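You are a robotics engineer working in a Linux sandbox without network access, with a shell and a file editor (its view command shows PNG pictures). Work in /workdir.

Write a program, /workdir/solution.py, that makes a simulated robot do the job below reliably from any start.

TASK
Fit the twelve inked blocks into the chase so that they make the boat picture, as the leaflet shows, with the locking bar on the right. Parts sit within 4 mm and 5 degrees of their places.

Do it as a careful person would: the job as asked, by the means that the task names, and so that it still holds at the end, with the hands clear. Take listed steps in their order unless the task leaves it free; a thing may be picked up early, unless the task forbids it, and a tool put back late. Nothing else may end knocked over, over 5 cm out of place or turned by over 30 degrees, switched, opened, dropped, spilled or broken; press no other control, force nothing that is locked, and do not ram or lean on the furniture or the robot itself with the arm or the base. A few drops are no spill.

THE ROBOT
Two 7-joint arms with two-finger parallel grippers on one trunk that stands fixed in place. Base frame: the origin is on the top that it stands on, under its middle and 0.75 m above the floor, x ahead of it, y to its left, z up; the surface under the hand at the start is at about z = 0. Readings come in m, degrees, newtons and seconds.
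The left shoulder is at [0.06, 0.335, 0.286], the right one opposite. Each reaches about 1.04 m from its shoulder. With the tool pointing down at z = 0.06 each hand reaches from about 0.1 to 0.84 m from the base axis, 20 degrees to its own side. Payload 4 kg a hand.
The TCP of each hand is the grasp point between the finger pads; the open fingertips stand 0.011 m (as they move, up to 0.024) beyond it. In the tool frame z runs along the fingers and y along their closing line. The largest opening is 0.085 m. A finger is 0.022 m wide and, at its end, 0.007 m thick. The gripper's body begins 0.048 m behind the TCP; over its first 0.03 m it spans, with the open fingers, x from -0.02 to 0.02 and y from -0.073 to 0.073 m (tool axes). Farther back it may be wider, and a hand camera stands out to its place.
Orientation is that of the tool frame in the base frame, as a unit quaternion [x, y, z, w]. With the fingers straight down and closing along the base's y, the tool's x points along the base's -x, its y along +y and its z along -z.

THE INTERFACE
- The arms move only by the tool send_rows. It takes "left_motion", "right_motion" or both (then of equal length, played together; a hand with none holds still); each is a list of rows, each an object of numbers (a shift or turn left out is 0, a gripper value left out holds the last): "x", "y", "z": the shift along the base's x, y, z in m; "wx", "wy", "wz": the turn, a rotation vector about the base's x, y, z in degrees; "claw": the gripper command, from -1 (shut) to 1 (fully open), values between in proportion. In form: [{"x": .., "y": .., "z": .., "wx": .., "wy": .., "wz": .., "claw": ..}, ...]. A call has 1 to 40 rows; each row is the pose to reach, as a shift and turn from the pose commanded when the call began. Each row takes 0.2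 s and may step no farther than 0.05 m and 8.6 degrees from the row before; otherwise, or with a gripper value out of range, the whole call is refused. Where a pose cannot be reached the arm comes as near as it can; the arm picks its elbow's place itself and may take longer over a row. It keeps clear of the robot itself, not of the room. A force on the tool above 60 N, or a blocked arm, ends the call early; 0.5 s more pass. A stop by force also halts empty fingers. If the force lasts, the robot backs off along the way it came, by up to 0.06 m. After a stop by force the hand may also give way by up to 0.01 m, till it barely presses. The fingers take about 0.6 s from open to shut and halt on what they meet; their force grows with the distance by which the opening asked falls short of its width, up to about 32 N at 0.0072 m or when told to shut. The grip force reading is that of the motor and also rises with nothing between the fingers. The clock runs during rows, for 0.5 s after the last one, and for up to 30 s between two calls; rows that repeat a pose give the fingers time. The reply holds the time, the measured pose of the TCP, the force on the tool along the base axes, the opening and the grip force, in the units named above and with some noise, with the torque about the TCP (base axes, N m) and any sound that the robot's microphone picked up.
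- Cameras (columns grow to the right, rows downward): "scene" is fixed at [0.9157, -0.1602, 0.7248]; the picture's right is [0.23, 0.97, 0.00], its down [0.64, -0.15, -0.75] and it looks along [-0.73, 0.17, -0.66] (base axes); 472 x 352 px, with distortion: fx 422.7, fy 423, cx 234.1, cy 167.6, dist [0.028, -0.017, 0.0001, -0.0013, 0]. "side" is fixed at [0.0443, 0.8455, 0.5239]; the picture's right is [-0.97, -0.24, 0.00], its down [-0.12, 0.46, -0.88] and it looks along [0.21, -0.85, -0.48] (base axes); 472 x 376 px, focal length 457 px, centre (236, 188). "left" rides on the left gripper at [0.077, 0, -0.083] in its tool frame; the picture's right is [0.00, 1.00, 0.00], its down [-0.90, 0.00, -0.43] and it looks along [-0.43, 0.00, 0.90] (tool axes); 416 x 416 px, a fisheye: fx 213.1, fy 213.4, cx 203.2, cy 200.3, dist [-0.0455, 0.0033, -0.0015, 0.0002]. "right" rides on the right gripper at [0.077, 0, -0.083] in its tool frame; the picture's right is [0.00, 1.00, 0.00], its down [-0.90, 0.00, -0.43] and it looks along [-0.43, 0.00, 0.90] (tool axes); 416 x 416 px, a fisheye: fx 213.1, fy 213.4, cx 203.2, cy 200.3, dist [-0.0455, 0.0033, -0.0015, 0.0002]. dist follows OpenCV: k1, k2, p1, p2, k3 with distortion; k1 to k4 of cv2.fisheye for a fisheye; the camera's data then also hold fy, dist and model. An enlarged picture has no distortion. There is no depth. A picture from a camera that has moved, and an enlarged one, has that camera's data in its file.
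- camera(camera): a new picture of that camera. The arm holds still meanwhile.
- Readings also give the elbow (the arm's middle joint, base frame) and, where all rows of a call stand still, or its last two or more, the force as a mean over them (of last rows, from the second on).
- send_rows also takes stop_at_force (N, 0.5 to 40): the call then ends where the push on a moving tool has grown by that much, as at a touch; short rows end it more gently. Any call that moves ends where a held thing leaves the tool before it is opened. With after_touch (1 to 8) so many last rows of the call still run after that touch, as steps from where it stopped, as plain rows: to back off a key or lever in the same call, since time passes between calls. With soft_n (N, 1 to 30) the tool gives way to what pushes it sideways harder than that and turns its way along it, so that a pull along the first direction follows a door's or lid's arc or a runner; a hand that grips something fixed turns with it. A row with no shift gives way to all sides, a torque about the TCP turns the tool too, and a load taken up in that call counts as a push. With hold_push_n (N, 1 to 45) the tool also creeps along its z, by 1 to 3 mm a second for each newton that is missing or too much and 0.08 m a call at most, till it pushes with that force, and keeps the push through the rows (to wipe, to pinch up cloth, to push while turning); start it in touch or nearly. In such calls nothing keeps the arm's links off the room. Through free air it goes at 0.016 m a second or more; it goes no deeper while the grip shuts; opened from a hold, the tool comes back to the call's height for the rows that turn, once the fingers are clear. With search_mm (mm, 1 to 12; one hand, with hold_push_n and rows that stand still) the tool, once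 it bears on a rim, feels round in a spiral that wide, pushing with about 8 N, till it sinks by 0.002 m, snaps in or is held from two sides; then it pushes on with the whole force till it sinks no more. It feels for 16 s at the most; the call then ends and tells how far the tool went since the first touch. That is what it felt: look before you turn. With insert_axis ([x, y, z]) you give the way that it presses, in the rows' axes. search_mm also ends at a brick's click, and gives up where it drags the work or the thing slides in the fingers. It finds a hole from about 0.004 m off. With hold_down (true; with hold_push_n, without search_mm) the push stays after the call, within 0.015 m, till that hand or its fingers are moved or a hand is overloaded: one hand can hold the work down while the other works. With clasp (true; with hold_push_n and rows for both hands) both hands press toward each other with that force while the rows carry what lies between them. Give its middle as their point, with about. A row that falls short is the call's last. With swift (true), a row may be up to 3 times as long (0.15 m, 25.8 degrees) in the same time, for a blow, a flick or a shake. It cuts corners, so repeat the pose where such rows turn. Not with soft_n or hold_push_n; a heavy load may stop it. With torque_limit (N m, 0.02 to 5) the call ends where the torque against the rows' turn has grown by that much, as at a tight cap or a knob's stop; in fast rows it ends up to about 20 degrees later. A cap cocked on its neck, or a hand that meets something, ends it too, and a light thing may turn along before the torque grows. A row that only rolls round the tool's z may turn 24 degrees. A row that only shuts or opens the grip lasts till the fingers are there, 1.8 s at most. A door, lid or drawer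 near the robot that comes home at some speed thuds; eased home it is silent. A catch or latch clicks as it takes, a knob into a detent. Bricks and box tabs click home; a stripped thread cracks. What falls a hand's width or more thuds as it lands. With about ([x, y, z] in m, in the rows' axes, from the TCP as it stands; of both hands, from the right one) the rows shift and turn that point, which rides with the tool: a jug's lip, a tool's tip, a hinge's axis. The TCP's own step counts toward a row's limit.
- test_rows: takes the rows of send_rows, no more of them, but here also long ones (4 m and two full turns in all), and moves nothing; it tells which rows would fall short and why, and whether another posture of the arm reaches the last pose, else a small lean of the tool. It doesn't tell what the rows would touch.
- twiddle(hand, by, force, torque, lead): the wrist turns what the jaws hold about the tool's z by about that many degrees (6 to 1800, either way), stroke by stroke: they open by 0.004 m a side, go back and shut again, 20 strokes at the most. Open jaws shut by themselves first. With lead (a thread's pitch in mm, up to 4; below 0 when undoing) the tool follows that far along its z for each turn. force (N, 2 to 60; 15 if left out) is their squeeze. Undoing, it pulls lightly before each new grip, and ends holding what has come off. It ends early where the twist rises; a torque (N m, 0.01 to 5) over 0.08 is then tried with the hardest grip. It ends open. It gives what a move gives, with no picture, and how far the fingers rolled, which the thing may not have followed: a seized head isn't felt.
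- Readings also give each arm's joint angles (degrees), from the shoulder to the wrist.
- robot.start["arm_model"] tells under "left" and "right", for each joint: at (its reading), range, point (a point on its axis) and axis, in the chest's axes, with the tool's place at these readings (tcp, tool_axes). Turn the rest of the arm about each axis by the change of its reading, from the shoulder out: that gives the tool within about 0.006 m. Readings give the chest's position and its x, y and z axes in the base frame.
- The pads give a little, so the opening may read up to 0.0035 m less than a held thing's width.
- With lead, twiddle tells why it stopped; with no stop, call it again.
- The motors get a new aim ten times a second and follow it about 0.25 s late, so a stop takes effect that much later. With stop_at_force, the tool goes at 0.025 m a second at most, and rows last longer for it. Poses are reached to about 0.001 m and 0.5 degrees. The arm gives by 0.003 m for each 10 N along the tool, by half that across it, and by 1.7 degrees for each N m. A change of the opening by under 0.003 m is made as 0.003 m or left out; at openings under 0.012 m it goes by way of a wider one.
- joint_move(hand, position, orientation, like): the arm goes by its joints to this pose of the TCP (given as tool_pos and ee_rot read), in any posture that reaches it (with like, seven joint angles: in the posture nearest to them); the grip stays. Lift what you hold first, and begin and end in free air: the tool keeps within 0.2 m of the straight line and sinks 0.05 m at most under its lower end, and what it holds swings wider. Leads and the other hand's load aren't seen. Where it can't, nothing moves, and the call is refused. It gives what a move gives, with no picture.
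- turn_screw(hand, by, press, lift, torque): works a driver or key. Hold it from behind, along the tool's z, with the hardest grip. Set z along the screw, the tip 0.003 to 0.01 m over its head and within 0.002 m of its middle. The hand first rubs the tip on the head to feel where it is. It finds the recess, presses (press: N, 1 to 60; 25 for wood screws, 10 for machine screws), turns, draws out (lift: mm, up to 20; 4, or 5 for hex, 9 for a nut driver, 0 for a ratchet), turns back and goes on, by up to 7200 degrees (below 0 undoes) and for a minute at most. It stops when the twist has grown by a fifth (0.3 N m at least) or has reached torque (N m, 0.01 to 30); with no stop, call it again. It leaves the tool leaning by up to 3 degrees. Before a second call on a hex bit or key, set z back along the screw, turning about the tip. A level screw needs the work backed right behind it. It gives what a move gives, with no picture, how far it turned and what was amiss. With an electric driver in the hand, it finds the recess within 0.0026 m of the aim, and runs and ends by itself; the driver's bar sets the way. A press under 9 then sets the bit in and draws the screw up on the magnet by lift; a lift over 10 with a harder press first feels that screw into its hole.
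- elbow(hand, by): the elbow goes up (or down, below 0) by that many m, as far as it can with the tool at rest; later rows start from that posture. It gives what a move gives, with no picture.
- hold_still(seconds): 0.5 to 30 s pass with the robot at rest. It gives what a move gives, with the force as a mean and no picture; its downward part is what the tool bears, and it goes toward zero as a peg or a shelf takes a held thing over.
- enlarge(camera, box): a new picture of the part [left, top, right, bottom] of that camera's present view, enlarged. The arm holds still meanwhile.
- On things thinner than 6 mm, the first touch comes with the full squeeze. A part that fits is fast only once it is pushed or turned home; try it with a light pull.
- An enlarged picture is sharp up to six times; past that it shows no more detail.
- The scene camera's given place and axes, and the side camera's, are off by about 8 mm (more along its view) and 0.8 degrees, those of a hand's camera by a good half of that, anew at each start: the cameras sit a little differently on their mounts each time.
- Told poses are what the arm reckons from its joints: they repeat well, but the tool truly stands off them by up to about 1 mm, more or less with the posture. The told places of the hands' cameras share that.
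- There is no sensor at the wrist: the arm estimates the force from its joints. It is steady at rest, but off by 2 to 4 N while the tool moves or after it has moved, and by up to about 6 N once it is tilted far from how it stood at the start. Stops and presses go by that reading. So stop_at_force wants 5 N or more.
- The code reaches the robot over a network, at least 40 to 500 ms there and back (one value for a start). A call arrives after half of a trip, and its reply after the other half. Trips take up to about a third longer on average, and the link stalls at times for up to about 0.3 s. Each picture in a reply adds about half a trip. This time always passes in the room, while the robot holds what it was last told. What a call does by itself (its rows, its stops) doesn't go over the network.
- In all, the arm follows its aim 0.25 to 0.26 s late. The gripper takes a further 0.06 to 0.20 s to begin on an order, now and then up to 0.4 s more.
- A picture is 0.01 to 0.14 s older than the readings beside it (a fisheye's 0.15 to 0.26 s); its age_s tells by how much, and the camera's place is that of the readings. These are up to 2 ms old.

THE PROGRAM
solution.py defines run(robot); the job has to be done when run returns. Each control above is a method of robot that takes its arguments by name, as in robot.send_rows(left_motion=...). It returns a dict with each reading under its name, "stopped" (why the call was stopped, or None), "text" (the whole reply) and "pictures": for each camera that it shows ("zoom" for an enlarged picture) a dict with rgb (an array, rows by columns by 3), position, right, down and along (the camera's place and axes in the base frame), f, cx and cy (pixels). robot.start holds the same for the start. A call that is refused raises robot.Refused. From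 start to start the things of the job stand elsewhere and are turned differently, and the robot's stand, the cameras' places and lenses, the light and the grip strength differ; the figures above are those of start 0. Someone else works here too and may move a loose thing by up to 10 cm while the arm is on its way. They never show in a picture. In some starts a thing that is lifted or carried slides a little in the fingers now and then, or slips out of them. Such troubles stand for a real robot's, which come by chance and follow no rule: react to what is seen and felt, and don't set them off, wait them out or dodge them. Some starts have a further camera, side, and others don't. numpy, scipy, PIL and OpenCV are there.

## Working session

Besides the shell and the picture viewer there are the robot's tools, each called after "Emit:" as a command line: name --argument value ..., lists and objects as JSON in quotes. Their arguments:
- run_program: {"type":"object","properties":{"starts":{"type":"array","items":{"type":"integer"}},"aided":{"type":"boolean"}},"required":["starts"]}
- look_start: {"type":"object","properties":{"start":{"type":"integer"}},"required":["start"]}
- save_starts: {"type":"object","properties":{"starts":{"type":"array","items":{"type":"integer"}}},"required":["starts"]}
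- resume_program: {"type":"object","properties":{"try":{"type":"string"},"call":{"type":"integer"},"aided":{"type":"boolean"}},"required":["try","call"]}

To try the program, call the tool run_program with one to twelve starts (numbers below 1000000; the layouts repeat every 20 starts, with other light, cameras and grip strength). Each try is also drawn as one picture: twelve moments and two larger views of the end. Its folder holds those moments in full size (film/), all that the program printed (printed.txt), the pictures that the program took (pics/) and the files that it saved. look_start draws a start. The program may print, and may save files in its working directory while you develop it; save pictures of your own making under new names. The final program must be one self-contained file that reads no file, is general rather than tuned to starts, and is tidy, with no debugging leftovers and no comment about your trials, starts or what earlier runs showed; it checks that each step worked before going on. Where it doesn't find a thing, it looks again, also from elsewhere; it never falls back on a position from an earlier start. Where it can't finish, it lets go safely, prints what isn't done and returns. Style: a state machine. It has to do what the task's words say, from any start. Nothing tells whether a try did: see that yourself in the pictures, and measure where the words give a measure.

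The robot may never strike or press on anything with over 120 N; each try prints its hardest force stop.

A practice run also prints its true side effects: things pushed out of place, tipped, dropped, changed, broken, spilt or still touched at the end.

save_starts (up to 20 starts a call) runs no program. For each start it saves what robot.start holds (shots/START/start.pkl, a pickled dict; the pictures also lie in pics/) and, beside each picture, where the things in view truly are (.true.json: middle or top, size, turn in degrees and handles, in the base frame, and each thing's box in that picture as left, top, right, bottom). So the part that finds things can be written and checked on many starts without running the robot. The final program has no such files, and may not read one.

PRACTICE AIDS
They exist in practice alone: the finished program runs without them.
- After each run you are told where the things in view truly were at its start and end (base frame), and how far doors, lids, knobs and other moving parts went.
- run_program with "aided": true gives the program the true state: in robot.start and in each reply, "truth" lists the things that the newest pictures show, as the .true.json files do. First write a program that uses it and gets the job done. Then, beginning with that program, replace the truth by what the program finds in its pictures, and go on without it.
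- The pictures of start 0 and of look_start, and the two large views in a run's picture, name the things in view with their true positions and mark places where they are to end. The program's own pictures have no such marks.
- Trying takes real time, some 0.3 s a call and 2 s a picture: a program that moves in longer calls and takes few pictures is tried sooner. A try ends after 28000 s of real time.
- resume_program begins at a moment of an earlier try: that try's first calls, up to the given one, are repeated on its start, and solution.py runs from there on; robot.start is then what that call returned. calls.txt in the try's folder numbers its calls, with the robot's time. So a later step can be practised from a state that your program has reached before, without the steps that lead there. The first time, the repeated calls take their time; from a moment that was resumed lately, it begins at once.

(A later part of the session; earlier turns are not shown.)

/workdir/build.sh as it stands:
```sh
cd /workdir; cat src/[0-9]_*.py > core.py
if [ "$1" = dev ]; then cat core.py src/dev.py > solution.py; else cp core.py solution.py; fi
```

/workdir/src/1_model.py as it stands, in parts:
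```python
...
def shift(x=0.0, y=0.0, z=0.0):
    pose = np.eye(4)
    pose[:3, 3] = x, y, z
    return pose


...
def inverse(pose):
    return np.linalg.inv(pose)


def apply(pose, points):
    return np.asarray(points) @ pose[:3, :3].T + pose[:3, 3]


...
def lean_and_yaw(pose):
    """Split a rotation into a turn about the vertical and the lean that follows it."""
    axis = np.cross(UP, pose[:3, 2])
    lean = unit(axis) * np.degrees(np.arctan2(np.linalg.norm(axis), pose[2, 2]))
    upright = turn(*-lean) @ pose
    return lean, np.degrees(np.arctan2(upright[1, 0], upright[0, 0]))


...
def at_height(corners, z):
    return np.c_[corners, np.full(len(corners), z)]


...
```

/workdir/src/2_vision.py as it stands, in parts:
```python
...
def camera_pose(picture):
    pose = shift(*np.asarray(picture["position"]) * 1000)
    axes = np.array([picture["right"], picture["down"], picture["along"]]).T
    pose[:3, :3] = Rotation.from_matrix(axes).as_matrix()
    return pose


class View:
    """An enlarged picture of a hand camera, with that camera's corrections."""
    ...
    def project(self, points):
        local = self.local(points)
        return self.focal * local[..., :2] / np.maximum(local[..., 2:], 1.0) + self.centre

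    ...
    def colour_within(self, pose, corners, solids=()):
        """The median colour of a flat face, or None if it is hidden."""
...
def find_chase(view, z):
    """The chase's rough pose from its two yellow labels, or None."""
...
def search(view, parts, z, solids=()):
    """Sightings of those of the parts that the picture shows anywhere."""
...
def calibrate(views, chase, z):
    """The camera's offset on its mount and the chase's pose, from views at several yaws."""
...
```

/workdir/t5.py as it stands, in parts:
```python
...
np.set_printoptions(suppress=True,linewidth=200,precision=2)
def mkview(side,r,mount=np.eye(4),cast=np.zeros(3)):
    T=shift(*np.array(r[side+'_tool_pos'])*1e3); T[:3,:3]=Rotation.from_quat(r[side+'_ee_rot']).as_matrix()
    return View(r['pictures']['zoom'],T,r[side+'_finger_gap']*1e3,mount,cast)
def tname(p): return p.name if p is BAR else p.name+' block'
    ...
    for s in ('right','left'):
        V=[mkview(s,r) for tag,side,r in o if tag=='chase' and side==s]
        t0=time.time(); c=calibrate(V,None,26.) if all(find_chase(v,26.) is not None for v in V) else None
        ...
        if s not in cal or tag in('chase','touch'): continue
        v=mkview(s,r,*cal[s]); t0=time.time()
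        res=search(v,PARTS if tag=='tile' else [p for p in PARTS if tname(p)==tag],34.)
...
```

View /workdir/start0/pics/000_scene.png

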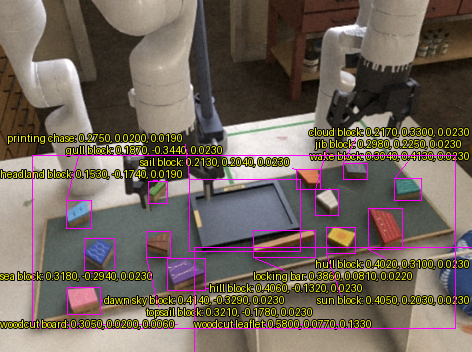

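```bash
cd /workdir && python - <<'E'
s=open('t5.py').read()
s=s.replace('''def mkview(side,r,mount=np.eye(4),cast=np.zeros(3)):
    T=shift(*np.array(r[side+'_tool_pos'])*1e3); T[:3,:3]=Rotation.from_quat(r[side+'_ee_rot']).as_matrix()
    return View(r['pictures']['zoom'],T,r[side+'_finger_gap']*1e3,mount,cast)''','''def toolpose(r,side):
    T=shift(*np.array(r[side+'_tool_pos'])*1e3); T[:3,:3]=Rotation.from_quat(r[side+'_ee_rot']).as_matrix(); return T
def mkview(st,side,r,gap,mount=np.eye(4),cast=np.zeros(3)):
    C=inverse(toolpose(st,side))@camera_pose(st['pictures'][side])
    T=camera_pose(r['pictures']['zoom'])@inverse(C)
    return View(r['pictures']['zoom'],T,gap,mount,cast)''')
s=s.replace("mkview(s,r) for","mkview(st,s,r,85) for").replace("v=mkview(s,r,*cal[s])","v=mkview(st,s,r,85 if tag=='tile' else 68,*cal[s])")
open('t5.py','w').write(s)
E
sh build.sh dev 2>/dev/null; (OMP_NUM_THREADS=1 python t5.py 0 1 2 3 > v/a.txt 2>&1 & OMP_NUM_THREADS=1 python t5.py 5 6 11 13 > v/b.txt 2>&1; wait); cat v/a.txt v/b.txt
```

```text
0 right [-0.5  -2.83 -2.82  0.06 -0.42 -0.13] [ 0.2  -0.51 -0.37] 1.3
0 left [-0.11 -2.63 -8.14 -0.68  0.05 -0.17] [-0.2  -1.34 -0.05] 1.1
   tile sea [206.87 666.51  -2.98 103.65  38.65] tilt 0 sup 0.84 cov 0.60 1.6
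   tile jib [-0.05  3.8  10.51  1.57 10.65] tilt 0 sup 0.97 cov 1.00 1.6
   tile sail [ 104.14 -389.66   15.11  -96.25   19.2 ] tilt 0 sup 0.80 cov 1.00 2.4
   tile hill [ 11.52  19.1  -22.47   0.1    0.  ] tilt 0 sup 0.96 cov 1.00 2.4
   tile topsail [-2.52 -4.62  7.84 -0.97  0.  ] tilt 0 sup 0.83 cov 1.00 2.4
   tile hull [ 3.03  4.45 -8.76 -0.23  5.35] tilt 0 sup 0.97 cov 1.00 2.2
   tile jib [-0.83 -3.59  8.68 -0.06  0.  ] tilt 0 sup 0.99 cov 1.00 2.2
   tile cloud [ -4.35  10.62 -19.65  -0.09   0.  ] tilt 0 sup 1.00 cov 1.00 2.2
   tile sail [ 106.06 -372.43  -10.83  -86.05   48.17] tilt 0 sup 0.80 cov 1.00 2.2
   tile dawn sky [ 2.83 -5.96 -7.15  0.48  0.  ] tilt 0 sup 0.96 cov 1.00 2.2
   tile gull [-3.2  -3.61 -6.66  3.31  9.86] tilt 0 sup 0.95 cov 1.00 2.2
  tile missed ['sea', 'jib'] close mean [-0.07 -0.64  0.81 -0.29  0.07  0.96  0.08] sd [0.36 0.68 0.43 0.41 0.24 0.03 0.09]
1 right [ 1.79 -0.87 -1.98 -0.38  0.01  0.09] [0.03 0.04 0.16] 0.9
1 left [ 1.52  2.73  7.99  0.03  0.2  -0.04] [-0.55  0.51  0.33] 0.9
   tile sea [217.78 725.62  -3.26  61.12  42.69] tilt 0 sup 0.87 cov 0.58 1.8
   tile cloud [-0.4   0.15  0.92 -0.86  9.99] tilt 0 sup 0.99 cov 1.00 1.8
   tile sun [ 1.35 -0.62 -1.4   2.43  9.19] tilt 0 sup 0.99 cov 1.00 1.8
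   tile headland [ -5.13  14.13 -18.43   0.67   0.  ] tilt 0 sup 0.97 cov 1.00 2.0
   tile jib [ 216.71 -441.55    0.03 -172.29   11.21] tilt 0 sup 0.67 cov 0.69 2.0
   tile sail [  82.1  -378.25    7.1   -69.81   15.31] tilt 0 sup 0.75 cov 1.00 2.0
   tile gull [-2.74  2.72 -9.33 -0.54  0.  ] tilt 0 sup 0.91 cov 1.00 2.0
   tile hull [-4.42 -7.43 13.07  1.12  5.26] tilt 0 sup 0.95 cov 1.00 1.7
   tile sail [-3.87  2.48 -7.88  0.3   0.  ] tilt 0 sup 1.00 cov 1.00 1.7
   tile cloud [ -7.53  13.54 -22.07   0.21   0.  ] tilt 0 sup 1.00 cov 1.00 1.7
   tile gull [307.16 745.97   5.55 116.05  30.96] tilt 0 sup 0.76 cov 0.83 1.7
   tile sail [  82.78 -374.18   -4.29  -64.74    0.  ] tilt 0 sup 0.63 cov 1.00 1.2
   tile dawn sky [  5.72 -10.03 -13.35  -0.35   0.  ] tilt 0 sup 0.97 cov 1.00 1.2
   tops topsail [-5.47  0.18 -8.2   0.12  0.  ] tilt 0 sup 0.84 cov 1.00 0.7
   sun  sun [-0.09  2.74 -1.85 -1.2   8.17] tilt 0 sup 0.84 cov 1.00 0.2
  tile missed ['sea', 'headland', 'hill', 'cloud'] close mean [-0.38  0.7  -0.51  0.15  0.59  0.94  0.16] sd [1.54 0.79 2.36 0.45 2.19 0.06 0.22]
2 right CAL FAIL
2 left [ 2.41 -0.08 -4.   -0.05 -0.12  0.07] [0.41 2.23 0.04] 1.0
   tile cloud [ -6.78  -7.93 -16.76  -0.06   0.  ] tilt 0 sup 0.97 cov 1.00 1.4
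   tile sun [-197.2    94.78   15.72   76.44   22.41] tilt 0 sup 0.99 cov 0.62 1.4
   tile wake [ -1.12   9.56 -11.31   0.77   0.  ] tilt 0 sup 0.92 cov 1.00 1.2
   tile sail [ 0.5   1.94  2.67 -0.57 10.28] tilt 0 sup 0.98 cov 1.00 1.2
   tile cloud [ -9.8   13.46 -25.8    0.07   0.  ] tilt 0 sup 0.86 cov 1.00 1.2
   jib  jib [0.07 2.79 1.03 0.25 0.  ] tilt 0 sup 0.97 cov 1.00 0.0
   sail sail [-0.12  7.99 -8.21  0.07  0.  ] tilt 0 sup 0.80 cov 1.00 0.2
  tile missed ['sea', 'headland', 'sail', 'hill', 'cloud', 'dawn sky', 'topsail', 'gull'] close mean [ 0.31  2.91 -0.73  0.01  0.    0.96  0.07] sd [0.42 2.32 3.36 0.16 0.   0.07 0.05]
3 right [ 0.73  3.95 -1.68 -0.18  0.48  0.01] [ 0.01 -0.29  0.01] 1.2
3 left [ 3.68 -2.79  2.01  0.5  -0.31  0.3 ] [-0.73 -0.33 -0.33] 1.5
   tile sea [200.41 737.51   1.34 108.04  31.46] tilt 0 sup 0.73 cov 0.70 2.2
   tile hull [-2.97 -0.65  6.83 -0.1  12.18] tilt 0 sup 1.00 cov 1.00 2.2
   tile jib [-1.78  2.66  7.45 -0.73  0.  ] tilt 0 sup 0.98 cov 1.00 2.2
   tile cloud [-3.12  1.61 -8.15 -0.28  0.  ] tilt 0 sup 0.86 cov 1.00 2.2
   tile jib [ 219.8  -403.68   -1.1    26.95   36.09] tilt 0 sup 0.66 cov 0.80 2.2
   tile dawn sky [  4.93   7.6  -13.89   0.34   0.  ] tilt 0 sup 0.97 cov 1.00 2.2
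   tile gull [ 0.55 -3.13  9.18 -0.32 10.85] tilt 0 sup 0.98 cov 1.00 2.2
   tile hull [  5.73  19.08 -12.98   2.84   7.35] tilt 0 sup 1.00 cov 0.74 1.4
   tile sail [ -3.16   7.8  -10.26   2.36   7.91] tilt 0 sup 0.99 cov 1.00 1.4
   tile cloud [  81.85 -113.66   13.14  119.37    0.  ] tilt 0 sup 0.82 cov 1.00 1.4
   tile sun [  6.34   6.89 -15.75  -1.39   0.  ] tilt 0 sup 0.85 cov 1.00 1.4
   tile sail [  81.56 -374.19   -7.64  -65.02    0.  ] tilt 0 sup 0.64 cov 1.00 1.4
   tile topsail [-1.47 -3.12 11.16  0.06  0.  ] tilt 0 sup 0.93 cov 1.00 1.4
   tile locking bar [  4.79  10.6  -14.57   0.12   0.  ] tilt 0 sup 0.95 cov 1.00 1.4
   lock locking bar [ 1.39  1.67 -3.04  0.17  0.  ] tilt 0 sup 0.85 cov 1.00 0.5
   clou cloud [-4.22 -1.85 -1.63 -0.31  0.  ] tilt 0 sup 0.98 cov 0.80 0.1
  tile missed ['sea', 'hull', 'wake', 'hill', 'cloud'] close mean [-0.4  -0.12  0.02 -0.23  0.    0.95  0.08] sd [1.27 0.84 1.08 0.29 0.   0.04 0.13]
5 right [ 3.91  2.87 -4.09 -0.31 -0.44  0.32] [ 1.43  0.34 -0.82] 1.5
5 left [ 1.03  0.95 -3.06 -0.15  0.16  0.1 ] [-1.05  0.71 -0.5 ] 1.0
   tile sea [161.52 726.97   6.81  25.85  51.58] tilt 0 sup 0.78 cov 0.63 2.4
   tile cloud [-1.6  -1.28 -1.07 -0.99  7.7 ] tilt 0 sup 0.99 cov 1.00 2.4
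   tile gull [ -1.73   3.96 -10.09  -0.06   0.  ] tilt 0 sup 0.89 cov 1.00 1.5
   tile hull [ 4.56  6.1  -9.78 -0.51  0.  ] tilt 0 sup 0.97 cov 1.00 1.3
   tile cloud [ -3.85   8.18 -15.62  -0.59   0.  ] tilt 0 sup 0.99 cov 1.00 1.3
   tile sun [-4.16 -0.84  8.59 -0.18 11.49] tilt 0 sup 1.00 cov 1.00 1.3
   tile headland [ -5.8   -1.64 -13.51  -0.32   0.  ] tilt 0 sup 0.91 cov 1.00 2.0
   tile sail [  75.87 -362.38    3.86  -69.11   40.37] tilt 0 sup 0.81 cov 1.00 2.0
   tile cloud [  88.58 -113.53    3.97  114.72   14.55] tilt 0 sup 0.90 cov 0.78 2.0
   tile dawn sky [ -0.94  -3.15  -0.01 117.    -8.67] tilt 27 sup 0.74 cov 1.00 2.0
   tile sun [ 13.6   18.85 -21.26  -3.31   6.53] tilt 0 sup 0.99 cov 1.00 2.0
   sail sail [-0.94  5.83 -7.28 -0.38  0.  ] tilt 0 sup 0.80 cov 1.00 0.2
  tile missed ['sea', 'hill', 'cloud'] close mean [ 0.28  0.75 -0.36 -0.57 -0.05  0.95  0.09] sd [0.7  1.59 2.19 0.28 0.16 0.06 0.1 ]
6 right [-0.19  3.67  6.98 -0.55  0.02  0.05] [ 0.07 -0.67 -0.29] 1.1
6 left [ 9.01  7.04 -1.67  0.27 -9.83 21.13] [  5.71  -0.89 -23.4 ] 1.1
   tile sea [218.96 584.38   2.39  92.04  32.21] tilt 0 sup 0.86 cov 0.61 1.4
   tile jib [-26.84   8.54  14.78 -23.86   0.  ] tilt 0 sup 0.97 cov 1.00 1.4
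   tile sail [-36.06  46.18  -2.53 -23.54   0.  ] tilt 0 sup 0.86 cov 1.00 1.4
   tile cloud [ 15.07  36.28  -4.33 -23.19   0.  ] tilt 0 sup 0.92 cov 1.00 1.4
   tile sun [-44.1  -22.37   1.78 -22.85   0.  ] tilt 0 sup 0.96 cov 1.00 1.4
   tile dawn sky [  6.69   5.57 -13.03  -0.33   0.  ] tilt 0 sup 0.96 cov 1.00 1.1
   tile hull [122.48 -34.1    1.06 -23.66   0.  ] tilt 0 sup 0.99 cov 0.71 1.4
   tile headland [-77.83  81.31  -4.09 -24.02  -0.21] tilt 16 sup 1.00 cov 0.68 1.4
   tile jib [ 81.92 -22.63   8.45 -23.35   0.  ] tilt 0 sup 0.98 cov 1.00 1.4
   tile sail [ 78.01  35.45 -17.54 -23.64   0.  ] tilt 0 sup 0.89 cov 1.00 1.4
   tile cloud [ 177.99 -121.13   22.77  143.22   18.96] tilt 0 sup 0.85 cov 1.00 1.4
   tile topsail [-77.92  18.01  -2.33 -23.21   0.  ] tilt 0 sup 0.98 cov 1.00 1.4
   tile sun [ 64.93 -47.05   6.58 -24.34   9.9 ] tilt 0 sup 0.99 cov 1.00 1.4
   tile locking bar [-10.2  -37.08   1.   -23.36   0.  ] tilt 0 sup 0.98 cov 1.00 1.4
   tile sail [  82.77 -372.67  -15.03  -65.67    0.  ] tilt 0 sup 0.65 cov 1.00 1.6
   tile gull [-10.29  -3.32 -20.22  -0.71  -3.57] tilt 16 sup 0.99 cov 1.00 1.6
   gull gull [-0.03  0.39 -1.35 -0.6   6.86] tilt 16 sup 0.99 cov 1.00 0.2
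   tops topsail [-4.32 -0.38 -6.68 -0.29  0.  ] tilt 0 sup 0.82 cov 1.00 0.6
  MISS cloud block
   hull hull [  8.42  18.08   1.03 -23.52   0.  ] tilt 0 sup 0.97 cov 1.00 0.0
   jib  jib [  2.06  19.12   1.15 -23.06   0.  ] tilt 0 sup 0.97 cov 1.00 0.0
   sail sail [  3.66  -1.75   2.53 -23.44   0.  ] tilt 0 sup 0.98 cov 1.00 0.0
   sun  sun [ 17.93  -6.41   0.7  -23.34   0.  ] tilt 0 sup 0.97 cov 1.00 0.0
   wake wake [ 14.08 -12.31  -0.34 -23.     0.  ] tilt 0 sup 0.97 cov 1.00 0.0
  tile missed ['sea', 'hull', 'wake', 'jib', 'sail', 'hill', 'cloud', 'gull', 'sun'] close mean [ 3.58  1.1  -0.17 -9.91  0.57  0.95  0.12] sd [ 6.28  8.55  2.17 11.3   1.9   0.05  0.15]
11 right [-3.06  3.04  8.38  0.33 -0.05  0.06] [ 0.57 -0.42  0.14] 1.1
11 left [ 0.41 -2.94  7.22 -0.2   0.19  0.21] [ 0.69 -0.8  -0.65] 1.1
   tile sea [182.53 726.01  15.27  19.33  37.35] tilt 0 sup 0.87 cov 0.65 2.4
   tile jib [-3.52  3.28 14.07 -1.29  0.  ] tilt 0 sup 0.95 cov 1.00 2.4
   tile cloud [-1.26  1.3  -8.21 -0.66  0.  ] tilt 0 sup 0.86 cov 1.00 2.4
   tile gull [353.39 729.97   1.09 171.72  22.43] tilt 16 sup 0.77 cov 0.70 2.4
   tile locking bar [-0.1  -9.53 -5.63 -2.15  3.68] tilt 0 sup 1.00 cov 0.84 2.4
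   tile sail [ -2.95  12.99 -19.93  -0.92   0.  ] tilt 0 sup 0.88 cov 1.00 1.0
   tile cloud [148.31 -95.26  -3.9  158.45   0.  ] tilt 0 sup 0.82 cov 1.00 1.0
   tile headland [ 4.79 -2.28 11.91  1.13  0.  ] tilt 0 sup 0.84 cov 1.00 1.6
   tile sail [  82.23 -372.46  -15.74  -65.55    0.  ] tilt 0 sup 0.67 cov 1.00 1.6
   tile gull [-0.1  -1.61  2.26  0.76  7.11] tilt 16 sup 0.91 cov 1.00 1.6
   gull gull [ 0.93 -0.71  2.68  0.2   7.99] tilt 16 sup 0.96 cov 1.00 0.2
   tops topsail [-4.62 -0.67 -6.82  0.1   0.  ] tilt 0 sup 0.84 cov 1.00 0.6
   clou cloud [-6.97 -3.13 -6.4   2.15  8.34] tilt 0 sup 0.84 cov 0.76 0.5
   jib  jib [ 0.72  0.56  2.94 -0.43  0.  ] tilt 0 sup 0.90 cov 1.00 0.0
  tile missed ['sea', 'wake', 'cloud', 'gull'] close mean [ 0.17 -0.6  -0.44 -0.01  1.31  0.93  0.17] sd [2.62 0.87 2.84 0.72 2.93 0.05 0.19]
13 right [ 2.91  1.11 15.11 -0.33  0.13  0.09] [-0.1  -1.    0.05] 1.2
13 left [-2.63 -1.5  -4.41 -0.71  0.32  0.1 ] [-0.69  0.92 -0.04] 1.1
   tile sea [187.05 753.41  -2.65 171.68  37.49] tilt 0 sup 0.90 cov 0.60 1.3
   tile jib [ 0.47  4.43  7.67  1.76 11.34] tilt 0 sup 0.97 cov 1.00 1.3
   tile jib [  74.79 -330.77   13.52   88.92   13.12] tilt 0 sup 0.72 cov 0.85 1.7
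   tile sail [ 157.75 -366.58   -0.47  142.06   10.61] tilt 0 sup 0.82 cov 1.00 1.7
   tile sail [ -7.21   1.97 -16.01  -0.67   0.  ] tilt 0 sup 0.94 cov 1.00 1.7
   tile cloud [ -4.88  14.85 -22.93   0.03   0.  ] tilt 0 sup 1.00 cov 1.00 1.7
   tile locking bar [ 2.32 -0.02 -0.78  0.48 11.13] tilt 0 sup 0.97 cov 1.00 1.7
   tile sail [ 159.66 -363.31   13.05  142.38   42.35] tilt 0 sup 0.82 cov 1.00 2.1
   clou cloud [-1.22  1.9  -0.87  1.67 11.69] tilt 0 sup 0.90 cov 1.00 0.3
  tile missed ['sea', 'sail', 'hill'] close mean [-0.76  0.33  0.44  0.15  0.93  0.97  0.15] sd [0.39 0.72 0.6  0.53 3.11 0.05 0.19]
```

```bash
cd /workdir && cat > dv.py <<'E'
import sys,time,pickle; from core import *
from t5 import mkview,tname,err,toolpose
def draw(v,p,pose,col,img,S):
    for z in (0,-p.band,-p.height):
        q=v.project(apply(pose,at_height(p.corners,z)))
        cv2.polylines(img,[np.int32((q+.5)*S*16-8)],True,col if z==0 else tuple(c//2 for c in col),1,cv2.LINE_AA,4)
def big(v,S=1): return cv2.resize(np.uint8(v.rgb),None,fx=S,fy=S,interpolation=cv2.INTER_CUBIC).copy()
def montage(ims,cols,name):
    h=max(i.shape[0] for i in ims); w=max(i.shape[1] for i in ims)
    M=np.zeros((h*((len(ims)+cols-1)//cols),w*cols,3),np.uint8)
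    for k,i in enumerate(ims): M[k//cols*h:k//cols*h+i.shape[0],k%cols*w:k%cols*w+i.shape[1]]=i
    cv2.imwrite(name,M[...,::-1])
def load(n):
    st,o=pickle.load(open(f'runs/006_start{n}/out.pkl','rb')); T={t['name']:t for t in st['truth']}
    try: cal=pickle.load(open(f'v/cal{n}.pkl','rb'))
    except FileNotFoundError:
        cal={}
        for s in ('right','left'):
            V=[mkview(st,s,r,85) for tag,side,r in o if tag=='chase' and side==s]
            c=calibrate(V,None,26.) if all(find_chase(v,26.) is not None for v in V) else None
            if c is None or abs(lean_and_yaw(c[1])[1]+90)>3: continue
            cal[s]=(c[0],V[0].colour_within(c[1]@shift(z=FLOOR),OPENING)*[1,1,0],c[1])
        pickle.dump(cal,open(f'v/cal{n}.pkl','wb'))
    views=[(tag,mkview(st,s,r,85 if tag in('tile','chase') else 68,*cal[s][:2]),cal[s][2]) for tag,s,r in o if s in cal and tag!='touch']
    return T,views
if __name__=='__main__':
    ims=[]
    for n,name in [(1,'topsail'),(1,'sun'),(2,'sail'),(5,'sail'),(6,'topsail'),(6,'gull'),(11,'cloud'),(13,'cloud'),(3,'locking bar')]:
        T,views=load(n); p=[p for p in PARTS if p.name==name][0]
        v=[v for tag,v,c in views if tag==tname(p)][0]
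        f=search(v,[p],34.)[p]; img=big(v); draw(v,p,f.pose,(0,255,0),img,1); ims.append(img)
    montage(ims,3,'v/m.png')
E
python dv.py
```

```text
(no output)
```

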